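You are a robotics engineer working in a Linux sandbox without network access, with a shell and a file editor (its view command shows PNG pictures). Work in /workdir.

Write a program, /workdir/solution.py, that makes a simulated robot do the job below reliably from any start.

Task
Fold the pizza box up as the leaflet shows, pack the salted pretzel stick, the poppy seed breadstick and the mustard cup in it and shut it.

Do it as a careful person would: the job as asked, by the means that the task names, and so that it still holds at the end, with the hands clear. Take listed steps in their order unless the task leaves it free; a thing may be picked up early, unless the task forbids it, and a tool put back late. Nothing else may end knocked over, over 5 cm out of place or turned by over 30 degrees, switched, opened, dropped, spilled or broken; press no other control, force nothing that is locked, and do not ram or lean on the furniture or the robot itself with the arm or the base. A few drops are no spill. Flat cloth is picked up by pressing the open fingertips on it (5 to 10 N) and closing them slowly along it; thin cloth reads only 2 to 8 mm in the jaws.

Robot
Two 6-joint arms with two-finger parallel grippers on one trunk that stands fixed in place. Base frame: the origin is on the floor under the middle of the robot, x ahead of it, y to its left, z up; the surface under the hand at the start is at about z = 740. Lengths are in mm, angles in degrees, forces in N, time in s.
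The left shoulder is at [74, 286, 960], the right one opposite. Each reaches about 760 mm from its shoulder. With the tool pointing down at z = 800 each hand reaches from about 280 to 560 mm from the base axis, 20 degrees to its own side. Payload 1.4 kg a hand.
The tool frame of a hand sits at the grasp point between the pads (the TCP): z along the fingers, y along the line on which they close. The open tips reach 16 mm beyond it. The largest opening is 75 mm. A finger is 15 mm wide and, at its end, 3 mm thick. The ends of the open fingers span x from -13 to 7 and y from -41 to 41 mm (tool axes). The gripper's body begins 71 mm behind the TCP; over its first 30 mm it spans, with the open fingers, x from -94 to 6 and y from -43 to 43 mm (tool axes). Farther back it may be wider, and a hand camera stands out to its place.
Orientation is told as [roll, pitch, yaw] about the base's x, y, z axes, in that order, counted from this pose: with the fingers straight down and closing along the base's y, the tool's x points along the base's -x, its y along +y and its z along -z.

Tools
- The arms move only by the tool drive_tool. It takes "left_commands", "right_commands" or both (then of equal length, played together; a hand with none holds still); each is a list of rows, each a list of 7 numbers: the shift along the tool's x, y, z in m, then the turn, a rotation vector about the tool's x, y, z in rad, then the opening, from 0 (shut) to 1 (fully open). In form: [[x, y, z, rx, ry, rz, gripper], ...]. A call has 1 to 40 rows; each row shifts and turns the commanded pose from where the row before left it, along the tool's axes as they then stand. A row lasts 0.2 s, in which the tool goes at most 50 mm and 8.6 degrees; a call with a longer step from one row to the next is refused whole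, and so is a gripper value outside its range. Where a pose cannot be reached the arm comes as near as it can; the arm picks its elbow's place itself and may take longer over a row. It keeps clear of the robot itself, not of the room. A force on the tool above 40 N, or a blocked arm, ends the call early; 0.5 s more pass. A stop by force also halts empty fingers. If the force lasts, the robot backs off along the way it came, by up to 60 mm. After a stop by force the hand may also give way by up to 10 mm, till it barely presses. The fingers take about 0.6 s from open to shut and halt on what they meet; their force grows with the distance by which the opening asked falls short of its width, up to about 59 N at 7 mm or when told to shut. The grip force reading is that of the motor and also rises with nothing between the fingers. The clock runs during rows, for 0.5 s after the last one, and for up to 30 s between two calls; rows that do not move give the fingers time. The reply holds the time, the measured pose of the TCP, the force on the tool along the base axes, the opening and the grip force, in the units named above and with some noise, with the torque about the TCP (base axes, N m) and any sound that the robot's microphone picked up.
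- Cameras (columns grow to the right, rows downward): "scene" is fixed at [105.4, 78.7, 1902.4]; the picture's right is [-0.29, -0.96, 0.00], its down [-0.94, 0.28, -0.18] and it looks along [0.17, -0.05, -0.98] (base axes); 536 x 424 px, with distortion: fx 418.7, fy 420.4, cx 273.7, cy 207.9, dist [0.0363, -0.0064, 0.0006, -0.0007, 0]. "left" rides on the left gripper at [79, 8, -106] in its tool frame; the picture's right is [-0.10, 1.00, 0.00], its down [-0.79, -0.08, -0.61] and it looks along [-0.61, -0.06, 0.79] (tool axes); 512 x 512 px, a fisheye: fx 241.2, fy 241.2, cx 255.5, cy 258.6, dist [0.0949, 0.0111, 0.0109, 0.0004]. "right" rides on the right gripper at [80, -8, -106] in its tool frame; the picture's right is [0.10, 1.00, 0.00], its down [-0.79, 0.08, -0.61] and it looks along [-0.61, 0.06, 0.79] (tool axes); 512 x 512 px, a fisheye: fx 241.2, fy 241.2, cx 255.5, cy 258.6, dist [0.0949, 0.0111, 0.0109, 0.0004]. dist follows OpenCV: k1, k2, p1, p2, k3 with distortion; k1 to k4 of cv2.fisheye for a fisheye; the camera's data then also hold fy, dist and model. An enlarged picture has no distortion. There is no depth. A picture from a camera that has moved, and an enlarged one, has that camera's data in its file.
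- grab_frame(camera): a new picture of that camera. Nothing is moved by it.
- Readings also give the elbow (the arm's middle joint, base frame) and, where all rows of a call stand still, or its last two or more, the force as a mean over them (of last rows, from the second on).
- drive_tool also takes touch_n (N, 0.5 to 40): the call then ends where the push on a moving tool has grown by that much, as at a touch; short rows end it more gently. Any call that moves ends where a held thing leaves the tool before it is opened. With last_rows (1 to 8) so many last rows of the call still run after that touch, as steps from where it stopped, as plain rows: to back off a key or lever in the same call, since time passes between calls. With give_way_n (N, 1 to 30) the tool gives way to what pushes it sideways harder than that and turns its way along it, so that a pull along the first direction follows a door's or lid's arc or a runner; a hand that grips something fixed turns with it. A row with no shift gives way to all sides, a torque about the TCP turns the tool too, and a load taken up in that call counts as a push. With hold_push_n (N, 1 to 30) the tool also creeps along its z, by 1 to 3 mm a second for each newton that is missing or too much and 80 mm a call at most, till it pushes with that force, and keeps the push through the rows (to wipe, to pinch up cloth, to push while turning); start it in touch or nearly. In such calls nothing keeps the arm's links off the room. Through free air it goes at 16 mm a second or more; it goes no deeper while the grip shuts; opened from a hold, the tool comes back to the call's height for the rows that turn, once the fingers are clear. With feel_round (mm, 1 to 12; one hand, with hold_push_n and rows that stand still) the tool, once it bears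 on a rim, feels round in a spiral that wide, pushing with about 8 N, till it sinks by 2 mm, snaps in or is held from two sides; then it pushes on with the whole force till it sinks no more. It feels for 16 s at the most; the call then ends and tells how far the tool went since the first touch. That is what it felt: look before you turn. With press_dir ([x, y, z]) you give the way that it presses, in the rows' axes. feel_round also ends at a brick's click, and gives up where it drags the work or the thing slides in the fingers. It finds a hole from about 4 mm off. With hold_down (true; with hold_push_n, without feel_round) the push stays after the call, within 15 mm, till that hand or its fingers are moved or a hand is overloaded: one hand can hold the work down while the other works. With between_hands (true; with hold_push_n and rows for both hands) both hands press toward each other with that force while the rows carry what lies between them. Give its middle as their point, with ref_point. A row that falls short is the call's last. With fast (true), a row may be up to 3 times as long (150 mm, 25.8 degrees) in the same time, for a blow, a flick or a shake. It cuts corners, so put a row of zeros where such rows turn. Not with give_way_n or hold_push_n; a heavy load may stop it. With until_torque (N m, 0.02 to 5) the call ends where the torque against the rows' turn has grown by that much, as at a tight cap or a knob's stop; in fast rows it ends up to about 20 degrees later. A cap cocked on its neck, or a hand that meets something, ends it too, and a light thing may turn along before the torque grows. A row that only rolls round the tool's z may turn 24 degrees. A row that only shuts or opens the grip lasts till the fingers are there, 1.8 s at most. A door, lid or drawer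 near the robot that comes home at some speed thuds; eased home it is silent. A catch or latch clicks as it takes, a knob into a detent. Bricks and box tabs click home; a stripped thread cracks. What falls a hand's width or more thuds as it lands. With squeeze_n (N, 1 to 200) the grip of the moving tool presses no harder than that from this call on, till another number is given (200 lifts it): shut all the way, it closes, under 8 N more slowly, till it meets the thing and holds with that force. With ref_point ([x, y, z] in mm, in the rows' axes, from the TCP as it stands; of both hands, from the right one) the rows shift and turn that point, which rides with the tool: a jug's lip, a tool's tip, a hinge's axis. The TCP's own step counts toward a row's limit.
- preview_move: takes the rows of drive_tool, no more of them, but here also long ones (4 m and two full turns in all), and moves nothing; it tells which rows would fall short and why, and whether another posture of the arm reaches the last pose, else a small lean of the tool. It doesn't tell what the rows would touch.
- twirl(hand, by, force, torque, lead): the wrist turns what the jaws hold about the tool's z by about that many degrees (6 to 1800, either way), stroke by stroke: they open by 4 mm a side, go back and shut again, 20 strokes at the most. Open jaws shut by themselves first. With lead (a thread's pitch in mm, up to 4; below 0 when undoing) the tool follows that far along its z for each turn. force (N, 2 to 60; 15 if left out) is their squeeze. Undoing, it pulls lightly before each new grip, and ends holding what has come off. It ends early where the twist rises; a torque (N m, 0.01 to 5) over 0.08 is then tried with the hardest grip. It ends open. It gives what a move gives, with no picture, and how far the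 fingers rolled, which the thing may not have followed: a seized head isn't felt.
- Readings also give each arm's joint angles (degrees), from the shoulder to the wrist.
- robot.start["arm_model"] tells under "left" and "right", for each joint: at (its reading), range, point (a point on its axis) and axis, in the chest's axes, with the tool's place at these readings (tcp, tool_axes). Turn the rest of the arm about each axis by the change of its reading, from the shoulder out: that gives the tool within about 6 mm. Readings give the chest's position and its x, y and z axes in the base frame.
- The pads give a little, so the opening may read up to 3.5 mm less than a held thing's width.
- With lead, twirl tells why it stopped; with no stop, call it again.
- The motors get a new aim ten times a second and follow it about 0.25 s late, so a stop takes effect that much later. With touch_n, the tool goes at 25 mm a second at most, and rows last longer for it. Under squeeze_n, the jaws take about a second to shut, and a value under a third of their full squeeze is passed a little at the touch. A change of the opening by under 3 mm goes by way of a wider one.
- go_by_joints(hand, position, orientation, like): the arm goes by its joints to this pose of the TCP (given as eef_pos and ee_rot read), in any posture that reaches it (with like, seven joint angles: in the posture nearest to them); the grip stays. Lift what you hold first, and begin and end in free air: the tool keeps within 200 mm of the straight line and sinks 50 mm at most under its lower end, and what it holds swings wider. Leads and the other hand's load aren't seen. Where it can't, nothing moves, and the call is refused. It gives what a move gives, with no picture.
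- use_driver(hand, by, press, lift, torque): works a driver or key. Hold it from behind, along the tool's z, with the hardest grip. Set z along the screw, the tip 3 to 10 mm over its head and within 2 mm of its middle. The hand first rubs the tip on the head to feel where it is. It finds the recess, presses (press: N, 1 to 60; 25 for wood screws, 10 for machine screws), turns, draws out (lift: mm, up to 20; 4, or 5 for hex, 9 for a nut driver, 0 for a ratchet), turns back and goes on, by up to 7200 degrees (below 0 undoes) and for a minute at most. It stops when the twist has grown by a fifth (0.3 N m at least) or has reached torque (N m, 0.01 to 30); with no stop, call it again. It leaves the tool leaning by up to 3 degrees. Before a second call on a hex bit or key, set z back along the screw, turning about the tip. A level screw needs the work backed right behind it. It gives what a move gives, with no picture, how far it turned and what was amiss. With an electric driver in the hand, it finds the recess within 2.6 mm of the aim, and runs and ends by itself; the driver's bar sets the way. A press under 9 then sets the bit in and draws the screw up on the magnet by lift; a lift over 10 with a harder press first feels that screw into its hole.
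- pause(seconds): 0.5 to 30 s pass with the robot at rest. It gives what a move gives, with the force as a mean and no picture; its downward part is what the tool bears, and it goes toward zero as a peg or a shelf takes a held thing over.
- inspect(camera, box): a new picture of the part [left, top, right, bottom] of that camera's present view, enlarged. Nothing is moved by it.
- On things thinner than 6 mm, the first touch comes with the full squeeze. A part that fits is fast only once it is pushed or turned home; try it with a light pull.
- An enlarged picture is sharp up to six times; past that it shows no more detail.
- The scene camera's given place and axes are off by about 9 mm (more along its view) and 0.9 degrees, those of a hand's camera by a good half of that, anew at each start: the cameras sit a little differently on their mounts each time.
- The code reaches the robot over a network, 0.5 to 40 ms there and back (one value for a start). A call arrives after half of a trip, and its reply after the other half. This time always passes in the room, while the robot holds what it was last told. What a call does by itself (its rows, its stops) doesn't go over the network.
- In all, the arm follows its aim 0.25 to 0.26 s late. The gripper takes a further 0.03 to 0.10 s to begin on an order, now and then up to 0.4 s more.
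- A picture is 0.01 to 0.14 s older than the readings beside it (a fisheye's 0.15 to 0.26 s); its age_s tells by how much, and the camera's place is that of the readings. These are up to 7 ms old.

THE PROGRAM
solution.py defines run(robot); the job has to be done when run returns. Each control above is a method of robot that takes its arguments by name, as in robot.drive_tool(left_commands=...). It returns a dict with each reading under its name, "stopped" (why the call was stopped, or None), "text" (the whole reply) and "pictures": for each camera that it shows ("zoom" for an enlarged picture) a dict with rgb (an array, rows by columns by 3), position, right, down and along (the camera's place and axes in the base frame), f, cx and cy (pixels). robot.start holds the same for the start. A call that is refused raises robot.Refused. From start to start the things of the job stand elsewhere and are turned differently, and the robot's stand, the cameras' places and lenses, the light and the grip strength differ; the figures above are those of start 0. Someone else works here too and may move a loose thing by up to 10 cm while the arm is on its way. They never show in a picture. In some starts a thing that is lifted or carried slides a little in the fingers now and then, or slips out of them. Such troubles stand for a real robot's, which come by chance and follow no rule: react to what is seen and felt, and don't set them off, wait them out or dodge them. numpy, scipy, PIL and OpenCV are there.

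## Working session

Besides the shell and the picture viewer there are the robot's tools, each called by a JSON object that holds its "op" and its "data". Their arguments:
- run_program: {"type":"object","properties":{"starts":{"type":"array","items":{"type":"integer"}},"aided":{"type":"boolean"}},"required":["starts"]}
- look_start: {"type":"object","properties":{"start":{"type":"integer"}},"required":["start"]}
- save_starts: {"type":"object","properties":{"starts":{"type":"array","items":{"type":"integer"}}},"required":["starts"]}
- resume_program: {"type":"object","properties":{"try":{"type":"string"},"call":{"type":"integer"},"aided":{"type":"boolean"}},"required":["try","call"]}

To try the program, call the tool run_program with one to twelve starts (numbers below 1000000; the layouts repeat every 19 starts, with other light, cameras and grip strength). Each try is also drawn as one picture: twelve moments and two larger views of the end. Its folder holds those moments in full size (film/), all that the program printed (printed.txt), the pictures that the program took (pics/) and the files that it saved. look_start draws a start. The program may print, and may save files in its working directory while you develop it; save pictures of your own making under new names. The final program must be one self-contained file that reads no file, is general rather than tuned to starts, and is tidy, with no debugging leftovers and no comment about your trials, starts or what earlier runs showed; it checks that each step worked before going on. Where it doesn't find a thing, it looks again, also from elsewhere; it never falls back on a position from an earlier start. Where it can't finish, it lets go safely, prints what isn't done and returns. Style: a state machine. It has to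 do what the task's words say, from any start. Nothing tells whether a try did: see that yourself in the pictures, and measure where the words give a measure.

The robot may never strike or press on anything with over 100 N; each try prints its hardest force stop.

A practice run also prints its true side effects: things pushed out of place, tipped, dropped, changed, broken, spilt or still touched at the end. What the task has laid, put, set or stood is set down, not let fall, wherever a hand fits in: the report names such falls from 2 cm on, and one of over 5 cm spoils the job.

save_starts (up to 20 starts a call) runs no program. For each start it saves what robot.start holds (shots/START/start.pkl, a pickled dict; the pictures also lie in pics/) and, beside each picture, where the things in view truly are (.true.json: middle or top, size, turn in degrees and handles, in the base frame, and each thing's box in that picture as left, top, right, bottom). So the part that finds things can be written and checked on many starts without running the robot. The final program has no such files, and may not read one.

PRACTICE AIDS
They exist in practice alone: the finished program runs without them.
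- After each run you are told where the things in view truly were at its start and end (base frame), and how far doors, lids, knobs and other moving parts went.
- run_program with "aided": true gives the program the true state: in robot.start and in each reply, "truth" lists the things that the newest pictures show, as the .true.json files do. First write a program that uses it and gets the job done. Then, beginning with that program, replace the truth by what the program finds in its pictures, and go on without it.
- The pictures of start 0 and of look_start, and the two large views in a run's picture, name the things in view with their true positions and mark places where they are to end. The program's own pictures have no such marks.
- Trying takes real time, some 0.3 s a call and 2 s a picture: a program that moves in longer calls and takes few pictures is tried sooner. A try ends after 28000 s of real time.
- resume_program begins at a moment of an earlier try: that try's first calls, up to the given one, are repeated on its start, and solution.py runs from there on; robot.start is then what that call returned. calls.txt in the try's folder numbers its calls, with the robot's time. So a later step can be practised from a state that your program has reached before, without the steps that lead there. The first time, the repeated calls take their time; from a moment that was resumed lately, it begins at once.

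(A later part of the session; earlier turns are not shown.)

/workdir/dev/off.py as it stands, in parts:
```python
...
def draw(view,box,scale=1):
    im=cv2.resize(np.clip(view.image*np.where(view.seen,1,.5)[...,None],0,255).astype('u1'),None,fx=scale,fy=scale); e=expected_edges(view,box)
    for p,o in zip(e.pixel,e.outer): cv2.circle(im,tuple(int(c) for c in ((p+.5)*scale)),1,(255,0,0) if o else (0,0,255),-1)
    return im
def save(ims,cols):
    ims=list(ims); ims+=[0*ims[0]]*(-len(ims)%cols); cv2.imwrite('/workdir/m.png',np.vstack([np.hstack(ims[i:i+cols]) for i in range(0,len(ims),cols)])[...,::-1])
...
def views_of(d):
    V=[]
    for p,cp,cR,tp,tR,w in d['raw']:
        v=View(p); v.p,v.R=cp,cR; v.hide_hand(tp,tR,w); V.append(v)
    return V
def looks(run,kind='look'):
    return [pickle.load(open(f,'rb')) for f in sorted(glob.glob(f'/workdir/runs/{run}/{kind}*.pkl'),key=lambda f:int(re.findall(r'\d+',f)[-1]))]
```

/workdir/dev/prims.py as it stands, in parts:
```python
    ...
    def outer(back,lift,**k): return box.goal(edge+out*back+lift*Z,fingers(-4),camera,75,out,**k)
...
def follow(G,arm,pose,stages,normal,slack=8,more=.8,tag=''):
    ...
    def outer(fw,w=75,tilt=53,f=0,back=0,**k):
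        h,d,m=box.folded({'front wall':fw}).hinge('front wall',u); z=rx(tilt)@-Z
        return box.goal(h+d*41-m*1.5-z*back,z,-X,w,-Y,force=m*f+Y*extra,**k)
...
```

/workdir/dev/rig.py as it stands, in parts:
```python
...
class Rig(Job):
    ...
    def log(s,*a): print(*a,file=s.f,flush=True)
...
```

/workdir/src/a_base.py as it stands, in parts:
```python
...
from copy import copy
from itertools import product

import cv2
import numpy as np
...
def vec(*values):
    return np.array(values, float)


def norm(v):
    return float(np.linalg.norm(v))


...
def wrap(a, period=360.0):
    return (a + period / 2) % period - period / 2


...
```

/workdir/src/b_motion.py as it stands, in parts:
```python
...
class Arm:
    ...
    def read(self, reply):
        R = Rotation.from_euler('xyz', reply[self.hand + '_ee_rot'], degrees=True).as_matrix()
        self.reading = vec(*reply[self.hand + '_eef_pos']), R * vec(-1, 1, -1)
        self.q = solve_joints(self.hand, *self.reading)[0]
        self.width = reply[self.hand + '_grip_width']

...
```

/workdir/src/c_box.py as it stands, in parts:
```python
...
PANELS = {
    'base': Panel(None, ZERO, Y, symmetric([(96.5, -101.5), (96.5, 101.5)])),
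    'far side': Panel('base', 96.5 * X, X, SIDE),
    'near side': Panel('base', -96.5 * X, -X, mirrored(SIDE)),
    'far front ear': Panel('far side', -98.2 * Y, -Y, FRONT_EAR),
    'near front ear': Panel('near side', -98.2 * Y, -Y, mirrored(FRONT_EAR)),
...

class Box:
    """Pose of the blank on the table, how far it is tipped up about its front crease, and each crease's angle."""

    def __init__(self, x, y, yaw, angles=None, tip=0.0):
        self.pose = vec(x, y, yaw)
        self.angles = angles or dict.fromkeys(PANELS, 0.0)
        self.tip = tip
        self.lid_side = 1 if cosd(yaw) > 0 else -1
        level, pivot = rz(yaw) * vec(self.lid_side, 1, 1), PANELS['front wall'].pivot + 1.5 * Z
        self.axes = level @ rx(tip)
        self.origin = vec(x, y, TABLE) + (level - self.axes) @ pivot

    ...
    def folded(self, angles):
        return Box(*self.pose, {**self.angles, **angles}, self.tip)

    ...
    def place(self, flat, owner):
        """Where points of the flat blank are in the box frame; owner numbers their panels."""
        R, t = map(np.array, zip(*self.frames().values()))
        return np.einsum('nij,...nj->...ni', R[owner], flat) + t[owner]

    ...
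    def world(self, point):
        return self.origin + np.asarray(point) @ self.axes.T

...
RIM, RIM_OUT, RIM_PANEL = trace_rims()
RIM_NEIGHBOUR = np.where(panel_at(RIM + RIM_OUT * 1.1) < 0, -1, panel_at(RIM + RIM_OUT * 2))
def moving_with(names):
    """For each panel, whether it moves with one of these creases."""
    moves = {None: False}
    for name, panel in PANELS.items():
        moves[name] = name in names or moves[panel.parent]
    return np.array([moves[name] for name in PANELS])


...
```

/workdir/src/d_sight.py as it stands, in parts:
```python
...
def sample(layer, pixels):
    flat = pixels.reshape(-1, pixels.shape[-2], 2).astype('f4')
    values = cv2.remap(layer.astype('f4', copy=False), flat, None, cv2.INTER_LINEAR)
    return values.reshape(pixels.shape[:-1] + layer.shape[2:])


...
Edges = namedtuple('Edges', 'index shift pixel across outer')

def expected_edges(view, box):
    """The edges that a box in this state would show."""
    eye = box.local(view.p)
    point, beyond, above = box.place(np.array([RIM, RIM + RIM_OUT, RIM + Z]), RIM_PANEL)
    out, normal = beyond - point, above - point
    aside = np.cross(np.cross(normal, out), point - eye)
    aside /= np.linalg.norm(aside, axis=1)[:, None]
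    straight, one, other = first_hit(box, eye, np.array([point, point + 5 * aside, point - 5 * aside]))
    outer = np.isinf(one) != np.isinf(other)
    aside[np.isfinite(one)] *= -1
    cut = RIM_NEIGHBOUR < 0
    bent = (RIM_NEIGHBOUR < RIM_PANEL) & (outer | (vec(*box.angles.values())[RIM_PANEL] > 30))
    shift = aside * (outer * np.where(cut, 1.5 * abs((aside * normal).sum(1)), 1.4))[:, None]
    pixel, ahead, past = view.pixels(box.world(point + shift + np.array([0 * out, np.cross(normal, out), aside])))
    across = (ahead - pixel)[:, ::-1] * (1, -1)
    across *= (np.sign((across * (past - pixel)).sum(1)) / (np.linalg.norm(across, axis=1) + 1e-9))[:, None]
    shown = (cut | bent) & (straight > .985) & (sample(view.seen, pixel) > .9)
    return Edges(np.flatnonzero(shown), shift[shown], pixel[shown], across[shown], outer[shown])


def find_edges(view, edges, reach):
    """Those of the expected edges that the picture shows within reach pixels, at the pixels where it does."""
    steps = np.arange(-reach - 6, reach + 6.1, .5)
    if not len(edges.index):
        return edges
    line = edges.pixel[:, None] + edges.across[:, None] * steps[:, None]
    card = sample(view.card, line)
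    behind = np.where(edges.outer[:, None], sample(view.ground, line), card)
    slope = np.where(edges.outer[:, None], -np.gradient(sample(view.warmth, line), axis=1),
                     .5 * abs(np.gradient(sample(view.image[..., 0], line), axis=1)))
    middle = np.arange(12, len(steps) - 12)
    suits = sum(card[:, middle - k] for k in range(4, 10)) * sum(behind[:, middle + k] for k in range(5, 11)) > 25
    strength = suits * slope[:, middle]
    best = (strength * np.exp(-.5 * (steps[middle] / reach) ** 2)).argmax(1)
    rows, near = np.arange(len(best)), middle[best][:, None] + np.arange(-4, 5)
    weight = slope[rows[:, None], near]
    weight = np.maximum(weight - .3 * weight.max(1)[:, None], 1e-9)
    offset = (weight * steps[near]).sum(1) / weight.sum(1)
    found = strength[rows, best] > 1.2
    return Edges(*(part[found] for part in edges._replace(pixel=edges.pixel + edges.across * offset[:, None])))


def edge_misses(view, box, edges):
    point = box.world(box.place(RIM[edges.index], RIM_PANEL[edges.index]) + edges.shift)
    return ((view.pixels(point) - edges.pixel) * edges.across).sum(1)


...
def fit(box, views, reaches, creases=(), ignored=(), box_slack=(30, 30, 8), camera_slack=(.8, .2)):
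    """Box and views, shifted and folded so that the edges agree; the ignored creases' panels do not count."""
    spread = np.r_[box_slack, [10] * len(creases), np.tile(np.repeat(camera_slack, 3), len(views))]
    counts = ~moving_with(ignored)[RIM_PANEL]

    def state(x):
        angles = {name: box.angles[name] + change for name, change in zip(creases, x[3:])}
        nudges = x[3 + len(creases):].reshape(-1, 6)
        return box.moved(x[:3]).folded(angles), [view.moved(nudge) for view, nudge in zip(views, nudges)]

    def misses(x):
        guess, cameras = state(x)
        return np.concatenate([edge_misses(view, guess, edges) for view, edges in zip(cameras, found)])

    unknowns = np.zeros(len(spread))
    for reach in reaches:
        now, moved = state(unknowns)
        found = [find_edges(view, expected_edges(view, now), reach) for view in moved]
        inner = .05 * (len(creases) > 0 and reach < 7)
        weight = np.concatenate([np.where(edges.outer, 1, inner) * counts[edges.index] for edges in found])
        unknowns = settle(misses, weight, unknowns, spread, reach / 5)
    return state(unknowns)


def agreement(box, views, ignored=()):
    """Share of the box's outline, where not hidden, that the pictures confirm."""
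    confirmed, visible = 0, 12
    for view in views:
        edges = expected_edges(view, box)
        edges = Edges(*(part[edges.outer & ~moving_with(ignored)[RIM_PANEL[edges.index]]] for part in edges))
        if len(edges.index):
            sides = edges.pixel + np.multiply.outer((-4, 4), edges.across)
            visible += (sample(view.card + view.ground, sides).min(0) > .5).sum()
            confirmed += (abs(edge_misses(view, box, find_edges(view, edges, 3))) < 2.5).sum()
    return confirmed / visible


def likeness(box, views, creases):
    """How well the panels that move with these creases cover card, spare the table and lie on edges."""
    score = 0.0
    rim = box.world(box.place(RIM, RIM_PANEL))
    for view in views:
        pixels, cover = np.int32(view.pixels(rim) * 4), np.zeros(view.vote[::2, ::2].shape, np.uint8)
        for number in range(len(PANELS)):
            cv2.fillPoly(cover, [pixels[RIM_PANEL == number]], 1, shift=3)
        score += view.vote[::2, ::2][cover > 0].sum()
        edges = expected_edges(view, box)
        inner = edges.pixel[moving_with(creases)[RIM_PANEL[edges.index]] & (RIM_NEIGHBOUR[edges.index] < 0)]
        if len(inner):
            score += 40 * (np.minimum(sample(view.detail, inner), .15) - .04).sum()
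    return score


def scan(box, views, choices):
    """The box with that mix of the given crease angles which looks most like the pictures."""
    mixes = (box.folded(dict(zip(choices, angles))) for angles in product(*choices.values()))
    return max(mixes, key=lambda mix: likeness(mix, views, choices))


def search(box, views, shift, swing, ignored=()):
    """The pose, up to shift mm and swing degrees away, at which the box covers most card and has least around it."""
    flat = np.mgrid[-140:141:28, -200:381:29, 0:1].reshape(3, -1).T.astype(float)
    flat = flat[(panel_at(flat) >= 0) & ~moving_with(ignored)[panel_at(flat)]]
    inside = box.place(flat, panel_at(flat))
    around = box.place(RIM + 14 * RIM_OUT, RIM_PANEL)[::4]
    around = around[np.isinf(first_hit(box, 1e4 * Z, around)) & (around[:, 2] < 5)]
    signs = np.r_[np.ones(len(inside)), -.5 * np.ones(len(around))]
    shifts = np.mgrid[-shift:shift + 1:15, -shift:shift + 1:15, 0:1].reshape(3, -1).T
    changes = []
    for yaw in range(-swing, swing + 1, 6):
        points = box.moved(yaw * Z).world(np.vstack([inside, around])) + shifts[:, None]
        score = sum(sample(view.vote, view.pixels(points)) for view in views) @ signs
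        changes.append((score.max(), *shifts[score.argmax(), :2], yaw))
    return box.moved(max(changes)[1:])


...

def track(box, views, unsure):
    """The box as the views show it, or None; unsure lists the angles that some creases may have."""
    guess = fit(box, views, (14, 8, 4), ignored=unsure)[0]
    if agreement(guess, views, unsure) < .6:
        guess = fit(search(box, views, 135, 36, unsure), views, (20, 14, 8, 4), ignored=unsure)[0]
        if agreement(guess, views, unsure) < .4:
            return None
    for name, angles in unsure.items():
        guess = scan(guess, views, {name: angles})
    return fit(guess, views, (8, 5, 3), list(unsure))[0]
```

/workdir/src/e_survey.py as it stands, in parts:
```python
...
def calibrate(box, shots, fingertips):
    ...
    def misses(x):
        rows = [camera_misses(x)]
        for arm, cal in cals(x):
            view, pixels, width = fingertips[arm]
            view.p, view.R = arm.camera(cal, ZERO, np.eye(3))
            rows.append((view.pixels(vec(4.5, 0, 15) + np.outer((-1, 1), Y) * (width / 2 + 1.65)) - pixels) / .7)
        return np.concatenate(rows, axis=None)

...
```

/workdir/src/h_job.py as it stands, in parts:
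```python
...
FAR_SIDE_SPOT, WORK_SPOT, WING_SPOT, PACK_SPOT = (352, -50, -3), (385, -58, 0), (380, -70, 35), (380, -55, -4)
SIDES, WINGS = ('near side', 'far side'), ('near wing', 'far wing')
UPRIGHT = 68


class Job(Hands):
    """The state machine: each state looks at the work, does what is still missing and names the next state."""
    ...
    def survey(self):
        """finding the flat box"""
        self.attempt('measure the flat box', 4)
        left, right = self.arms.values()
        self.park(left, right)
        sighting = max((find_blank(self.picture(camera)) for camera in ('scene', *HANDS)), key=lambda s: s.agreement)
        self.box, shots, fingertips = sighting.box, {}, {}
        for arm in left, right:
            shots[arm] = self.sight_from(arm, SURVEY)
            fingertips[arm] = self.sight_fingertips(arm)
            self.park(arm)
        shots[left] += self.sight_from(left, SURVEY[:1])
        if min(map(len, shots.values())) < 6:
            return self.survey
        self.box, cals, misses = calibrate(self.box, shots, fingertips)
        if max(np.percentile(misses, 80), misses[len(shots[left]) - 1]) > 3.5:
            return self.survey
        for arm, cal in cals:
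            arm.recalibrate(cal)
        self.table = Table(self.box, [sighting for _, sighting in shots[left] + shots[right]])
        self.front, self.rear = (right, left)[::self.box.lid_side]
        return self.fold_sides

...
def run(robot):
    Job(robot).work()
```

```bash
cd /workdir && sed -i 's/vec(4.5, 0, 15) + np.outer((-1, 1), Y) \* (width \/ 2 + 1.65)/vec(4.5, 0, 15.3) + np.outer((-1, 1), Y) * (width \/ 2 + 2.2)/' src/e_survey.py && sed -i 's/misses\[len(shots\[left\]) - 1\]) > 3.5/misses[len(shots[left]) - 1]) > 7/' src/h_job.py && cat > t.py <<'E'
exec(open('dev/off.py').read())
L={d['n']:d for d in looks('080_start12')}
ims=[]
for n in (229,312,397,427,450,488,596,622):
    d=L[n]; V=views_of(d); b=Box(*(vec(*d['true'][:3])+(-2.5,6.5,.55)),{**d['prior'][3],**d['true'][3]},d['true'][4])
    if n in(229,312): V=V[-1:] if n==229 else V[:1]
    for v in V: ims.append(draw(v,b))
save(ims[:12],4)
E
python3 t.py
```

```text
(no output)
```

View /workdir/m.png

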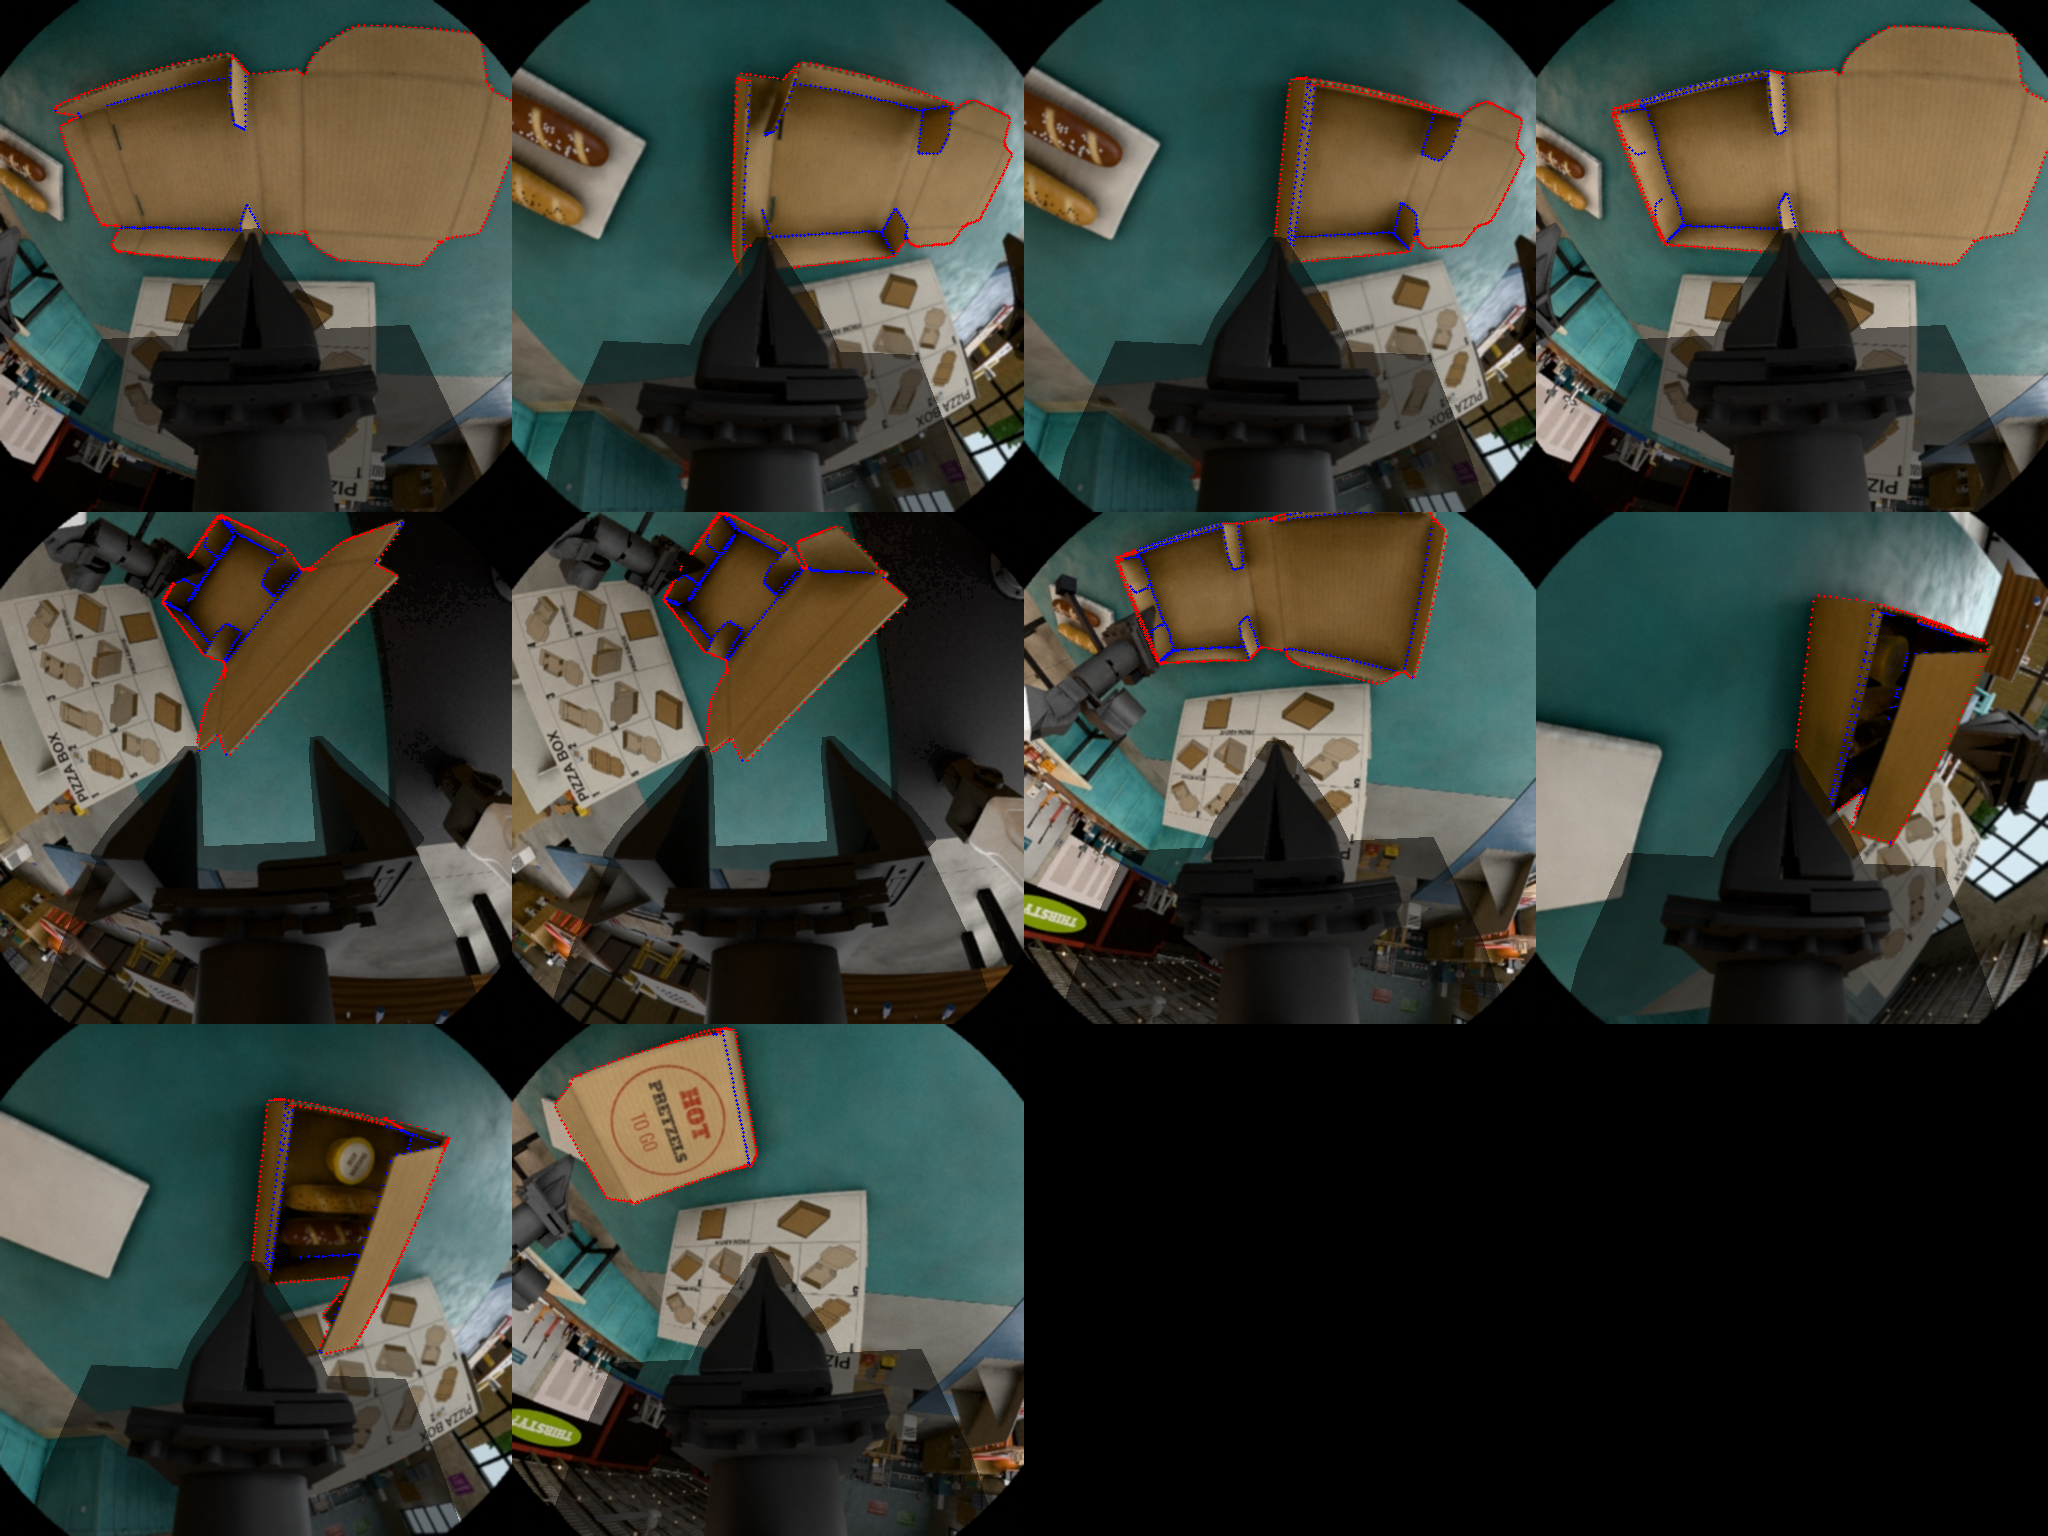

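```bash
cd /workdir && python3 - <<'E'
s=open('src/d_sight.py').read()
s=s.replace("spread = np.r_[box_slack, [10] * len(creases), np.tile(","spread = np.r_[box_slack, [creases[name] for name in creases], np.tile(")
s=s.replace('''    """Box and views, shifted and folded so that the edges agree; the ignored creases' panels do not count."""''','''    """Box and views, shifted and folded so that the edges agree.

    creases tells by about how much each may change; the panels that move with the ignored ones do not count.
    """''')
s=s.replace("(straight > .985)","((1 - straight) * np.linalg.norm(point - eye, axis=1) < 3)")
a=s.index("def agreement("); b=s.index("def search(")
s=s[:a]+'''def agreement(box, views, ignored=()):
    """Share of the box's outline, where not hidden, that the pictures confirm."""
    confirmed, visible = 0, 12
    for view in views:
        edges = expected_edges(view, box)
        edges = some(edges, edges.outer & ~moving_with(ignored)[RIM_PANEL[edges.index]])
        if len(edges.index):
            sides = edges.pixel + np.multiply.outer((-4, 4), edges.across)
            visible += (sample(view.card + view.ground, sides).min(0) > .5).sum()
            confirmed += (abs(edge_misses(view, box, find_edges(view, edges, 3))) < 2.5).sum()
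    return confirmed / visible


def coverage(box, views):
    """By how many pixels the box covers more card than table."""
    score, rim = 0.0, box.world(box.place(RIM, RIM_PANEL))
    for view in views:
        pixels, cover = np.int32(view.pixels(rim) * 4), np.zeros(view.vote[::2, ::2].shape, np.uint8)
        for number in range(len(PANELS)):
            cv2.fillPoly(cover, [pixels[RIM_PANEL == number]], 1, shift=3)
        score += 4 * view.vote[::2, ::2][cover > 0].sum()
    return score


def likeness(box, views):
    """The coverage, and more for each cut edge that shows against other card."""
    score = coverage(box, views)
    for view in views:
        edges = expected_edges(view, box)
        edges = some(edges, ~edges.outer & (RIM_NEIGHBOUR[edges.index] < 0))
        if len(edges.index):
            line = np.log(sample(view.image[..., 0], edges.pixel + np.multiply.outer((-2.5, 0, 2.5), edges.across)) + 15)
            score += 150 * (np.minimum(np.ptp(line, axis=0), .25) - .1).sum()
    return score


'''+s[b:]
s=s.replace("return Edges(*(part[found] for part in edges._replace(pixel=edges.pixel + edges.across * offset[:, None])))","return some(edges._replace(pixel=edges.pixel + edges.across * offset[:, None]), found)")
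s=s.replace("def expected_edges(",'''def some(edges, chosen):
    return Edges(*(part[chosen] for part in edges))


def expected_edges(''')
a=s.index("def track(")
s=s[:a]+'''def track(box, views, unsure):
    """The box as the views show it, or None; unsure lists the angles that some creases may have."""
    creases = {name: 4 for name in SIDES if box.angles[name] and box.angles['inner wall'] < 80}
    guess = fit(box, views, (14, 8, 4), creases, unsure)[0]
    if agreement(guess, views, unsure) < .6:
        other = fit(search(box, views, 135, 36, unsure), views, (20, 14, 8, 4), creases, unsure)[0]
        guess = max(guess, other, key=lambda option: agreement(option, views, unsure))
    if unsure:
        creases = {**dict.fromkeys(SIDES, 4), **dict.fromkeys(unsure, 10)}

        def refined(options, count, score):
            options = sorted(options, key=lambda option: score(option, views))[-count:]
            fits = [fit(option, views, (12, 6, 3), creases, box_slack=(3, 3, 1))[0] for option in options]
            return [(likeness(option, views), option) for option in fits]

        results = refined([guess], 1, coverage)
        if len(unsure) > 1:
            mixes = np.random.default_rng(0).permutation(list(product(*unsure.values())))[:400]
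            results += refined([guess.folded(dict(zip(unsure, mix))) for mix in mixes], 2, coverage)
        for name, angles in unsure.items():
            guess = max(results, key=itemgetter(0))[1]
            results += refined([guess.folded({name: angle}) for angle in angles], 2, likeness)
        guess = max(results, key=itemgetter(0))[1]
    return guess if agreement(guess, views) > .45 else None


'''
open('src/d_sight.py','w').write(s)
s=open('src/a_base.py').read().replace("from itertools import product\n","from itertools import product\nfrom operator import itemgetter\n"); open('src/a_base.py','w').write(s)
s=open('src/h_job.py').read().replace("SIDES, WINGS = ('near side', 'far side'), ('near wing', 'far wing')\n",""); open('src/h_job.py','w').write(s)
s=open('src/c_box.py').read().replace("}\n\n\nclass Box","}\nSIDES, WINGS = ('near side', 'far side'), ('near wing', 'far wing')\n\n\nclass Box"); open('src/c_box.py','w').write(s)
E
cat > dev/ev.py <<'E'
# offline check of track() on saved looks: ev.py run...
exec(open('/workdir/dev/off.py').read())
SHORT={'near side':'ns','far side':'fs','front wall':'fw','wall top':'top','inner wall':'in','back wall':'bw','lid':'lid','flap':'flap','near wing':'nW','far wing':'fW','far front ear':'ffe','near front ear':'nfe','far back ear':'fbe','near back ear':'nbe'}
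for run_ in sys.argv[1:]:
    off=None; last=None
    for d in looks(run_):
        V=views_of(d); p=Box(*d['prior']); t0=time.time()
        if last and 'CHAIN' in __import__('os').environ: p=p.folded({k:v for k,v in last.angles.items() if k not in d['unsure']})
        b=track(p,V,d['unsure']); t=d['true']
        if not b: print(d['n'],'LOST'); continue
        last=b
        if not t: continue
        e=b.pose-t[:3]; e[2]=wrap(e[2]); off=e.copy() if off is None else off; e-=off
        bad=''.join(' %s%+.0f(%.0f)'%(SHORT[k],b.angles[k]-v,v) for k,v in t[3].items() if abs(b.angles[k]-v)>(3 if k in d['unsure'] else 8))
        if bad or abs(e*(1,1,2)).max()>2.5: print(run_,d['n'],e,'%.2f'%agreement(b,V),[SHORT[k] for k in d['unsure']],bad,'%.1fs'%(time.time()-t0))
E
CHAIN=1 python3 dev/ev.py 080_start12 080_start17 | cut -c5-170
```

```text
start12 312 [-0.6 -0.9 -0. ] 0.97 ['fw', 'top']  top+3(62) 0.8s
start12 397 [-0.2 -1.4  0.1] 0.94 ['fw', 'top', 'in']  nfe-17(90) in+8(98) top-29(82) ffe-17(90) 1.5s
start12 402 [-0.9 -2.7  0. ] 0.92 []  nfe-17(90) top-29(82) ffe-17(90) 0.1s
start12 427 [ 0.7 -3.1  0.1] 0.89 ['bw']  nfe-17(90) top-30(83) ffe-17(90) 0.2s
start12 433 [ 1.9 -2.9  0.3] 0.85 ['bw']  nfe-17(90) top-30(83) ffe-17(90) 0.2s
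start12 450 [ 0.7 -2.5  0.3] 0.90 ['nW', 'bw']  nfe-17(90) top-30(83) ffe-17(90) 0.4s
start12 465 [ 0.5 -1.1  0.1] 0.85 ['fW', 'bw']  nfe-17(90) top-30(83) flap+10(-10) ffe-17(90) 0.4s
start12 473 [-3.  -3.3 -0.3] 0.93 ['bw']  nfe-18(90) top-31(83) flap+10(-10) ffe-17(90) 0.2s
start12 488 [-0.8 -0.7  0.2] 0.90 ['flap', 'bw']  nfe-18(90) top-30(83) ffe-17(90) 0.4s
start12 497 [-1.  -2.3  0. ] 0.88 []  nfe-17(90) in+8(97) top-30(82) ffe-17(90) 0.1s
start12 524 [-1.2 -1.9  0. ] 0.91 []  nfe-17(90) in+8(97) top-30(82) ffe-17(90) 0.1s
start12 551 [-1.1 -2.2 -0. ] 0.88 []  nfe-17(90) in+8(97) top-30(82) ffe-17(90) 0.1s
start12 580 [-1.2 -0.8  0.1] 0.85 []  nfe-17(90) in+8(97) top-30(82) ffe-17(90) 0.1s
LOST
start12 622 [-0.4 -2.3  0.2] 0.87 ['bw', 'lid', 'flap']  nfe-17(90) in+10(95) top-32(84) flap-3(28) ffe-17(90) 1.5s
LOST
start12 662 [-0.3 -1.8  0.5] 0.87 ['bw', 'lid', 'flap']  in+10(95) top-32(84) ffe-17(90) 1.4s
LOST
start12 700 [-0.4 -2.4  0.3] 0.87 ['bw', 'lid', 'flap']  in+10(95) top-32(84) ffe-17(90) 1.4s
start17 280 [0.9 0.2 0. ] 0.96 ['ffe', 'nfe']  ffe-4(75) 1.2s
start17 347 [ 1.5 -0.5  0.2] 0.95 ['fw', 'top']  fw-5(27) 0.9s
start17 447 [ 0.6 -0.6  0. ] 0.95 ['fw', 'top', 'in']  nfe-11(79) in-4(72) top+5(31) ffe-9(79) 1.5s
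start17 451 [ 1.7 -0.2  0.2] 0.74 []  nfe-11(79) ffe-9(79) 0.0s
start17 524 [ 0.6 -0.6  0. ] 0.94 ['fw', 'top', 'in']  nfe-11(79) ffe-9(79) 1.5s
start17 528 [2.  0.  0.1] 0.67 []  nfe-11(79) ffe-9(79) 0.0s
start17 601 [ 0.6 -0.5 -0.1] 0.95 ['fw', 'top', 'in']  nfe-11(79) in-4(72) top+5(31) ffe-9(79) 1.7s
start17 605 [ 1.9 -0.  -0. ] 0.74 []  nfe-11(79) ffe-9(79) 0.0s
start17 676 [ 0.6 -0.4 -0.1] 0.95 ['fw', 'top', 'in']  nfe-11(79) in-4(72) top+5(31) ffe-9(79) 1.7s
start17 680 [ 1.9  0.  -0. ] 0.72 []  nfe-11(79) ffe-9(79) 0.0s
```

```bash
cd /workdir && python3 - <<'E'
s=open('src/d_sight.py').read()
a=s.index("def track(")
s=s[:a]+'''def follow(box, views, unsure):
    """The state near to this one that looks most like the views; unsure lists the angles that some creases may have."""
    loose = {side: 4 for side in SIDES if box.angles[side] > 5 and box.angles['inner wall'] < 80}
    box = fit(box, views, (14, 8, 4), loose, unsure, box_slack=(8, 8, 3))[0]
    if not unsure:
        return box
    creases = {**dict.fromkeys(SIDES if 'front wall' in unsure else loose, 4), **dict.fromkeys(unsure, 10)}

    def refined(options, score):
        options = sorted(options, key=lambda option: score(option, views))[-2:]
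        fits = [fit(option, views, (12, 6, 3), creases, box_slack=(3, 3, 1))[0] for option in options]
        return [(likeness(option, views), option) for option in fits]

    results = refined([box], coverage)
    if len(unsure) > 1:
        mixes = np.random.default_rng(0).permutation(list(product(*unsure.values())))[:400]
        results += refined([box.folded(dict(zip(unsure, mix))) for mix in mixes], coverage)
    for name, angles in unsure.items():
        box = max(results, key=itemgetter(0))[1]
        results += refined([box.folded({name: angle}) for angle in angles], likeness)
    return max(results, key=itemgetter(0))[1]


def track(box, views, unsure):
    """The box as the views show it, also if it has been moved; None if they do not show it."""
    options = [follow(box, views, unsure)]
    if agreement(options[0], views) < .75:
        options.append(follow(search(box, views, 135, 36, unsure), views, unsure))
    best = max(options, key=lambda option: coverage(option, views))
    return best if agreement(best, views) > .45 else None


'''
open('src/d_sight.py','w').write(s)
E
python3 dev/ev.py 080_start12 | cut -c1-170
cat > t.py <<'E'
exec(open('dev/off.py').read())
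ims=[]
for d in looks('080_start12','thing'):
    v=views_of(d)[0]; ims.append(np.uint8(v.image[:330,20:490]))
save(ims,4)
E
python3 t.py
```

```text
080_start12 312 [-0.6 -0.8 -0. ] 0.97 ['fw', 'top']  top+3(62) 0.8s
080_start12 316 [ 0.1 -2.9 -0.2] 0.79 []  0.0s
080_start12 397 [-0.1 -1.4  0.1] 0.94 ['fw', 'top', 'in']  nfe-18(90) in+10(98) top-31(82) ffe-14(90) 1.5s
080_start12 402 [-2.  -2.7 -0.1] 0.94 []  0.1s
080_start12 465 [-0.2 -0.8  0.2] 0.86 ['fW', 'bw']  flap+9(-10) 0.4s
080_start12 473 [-2.7 -3.  -0.3] 0.91 ['bw']  0.2s
596 LOST
636 LOST
674 LOST
```

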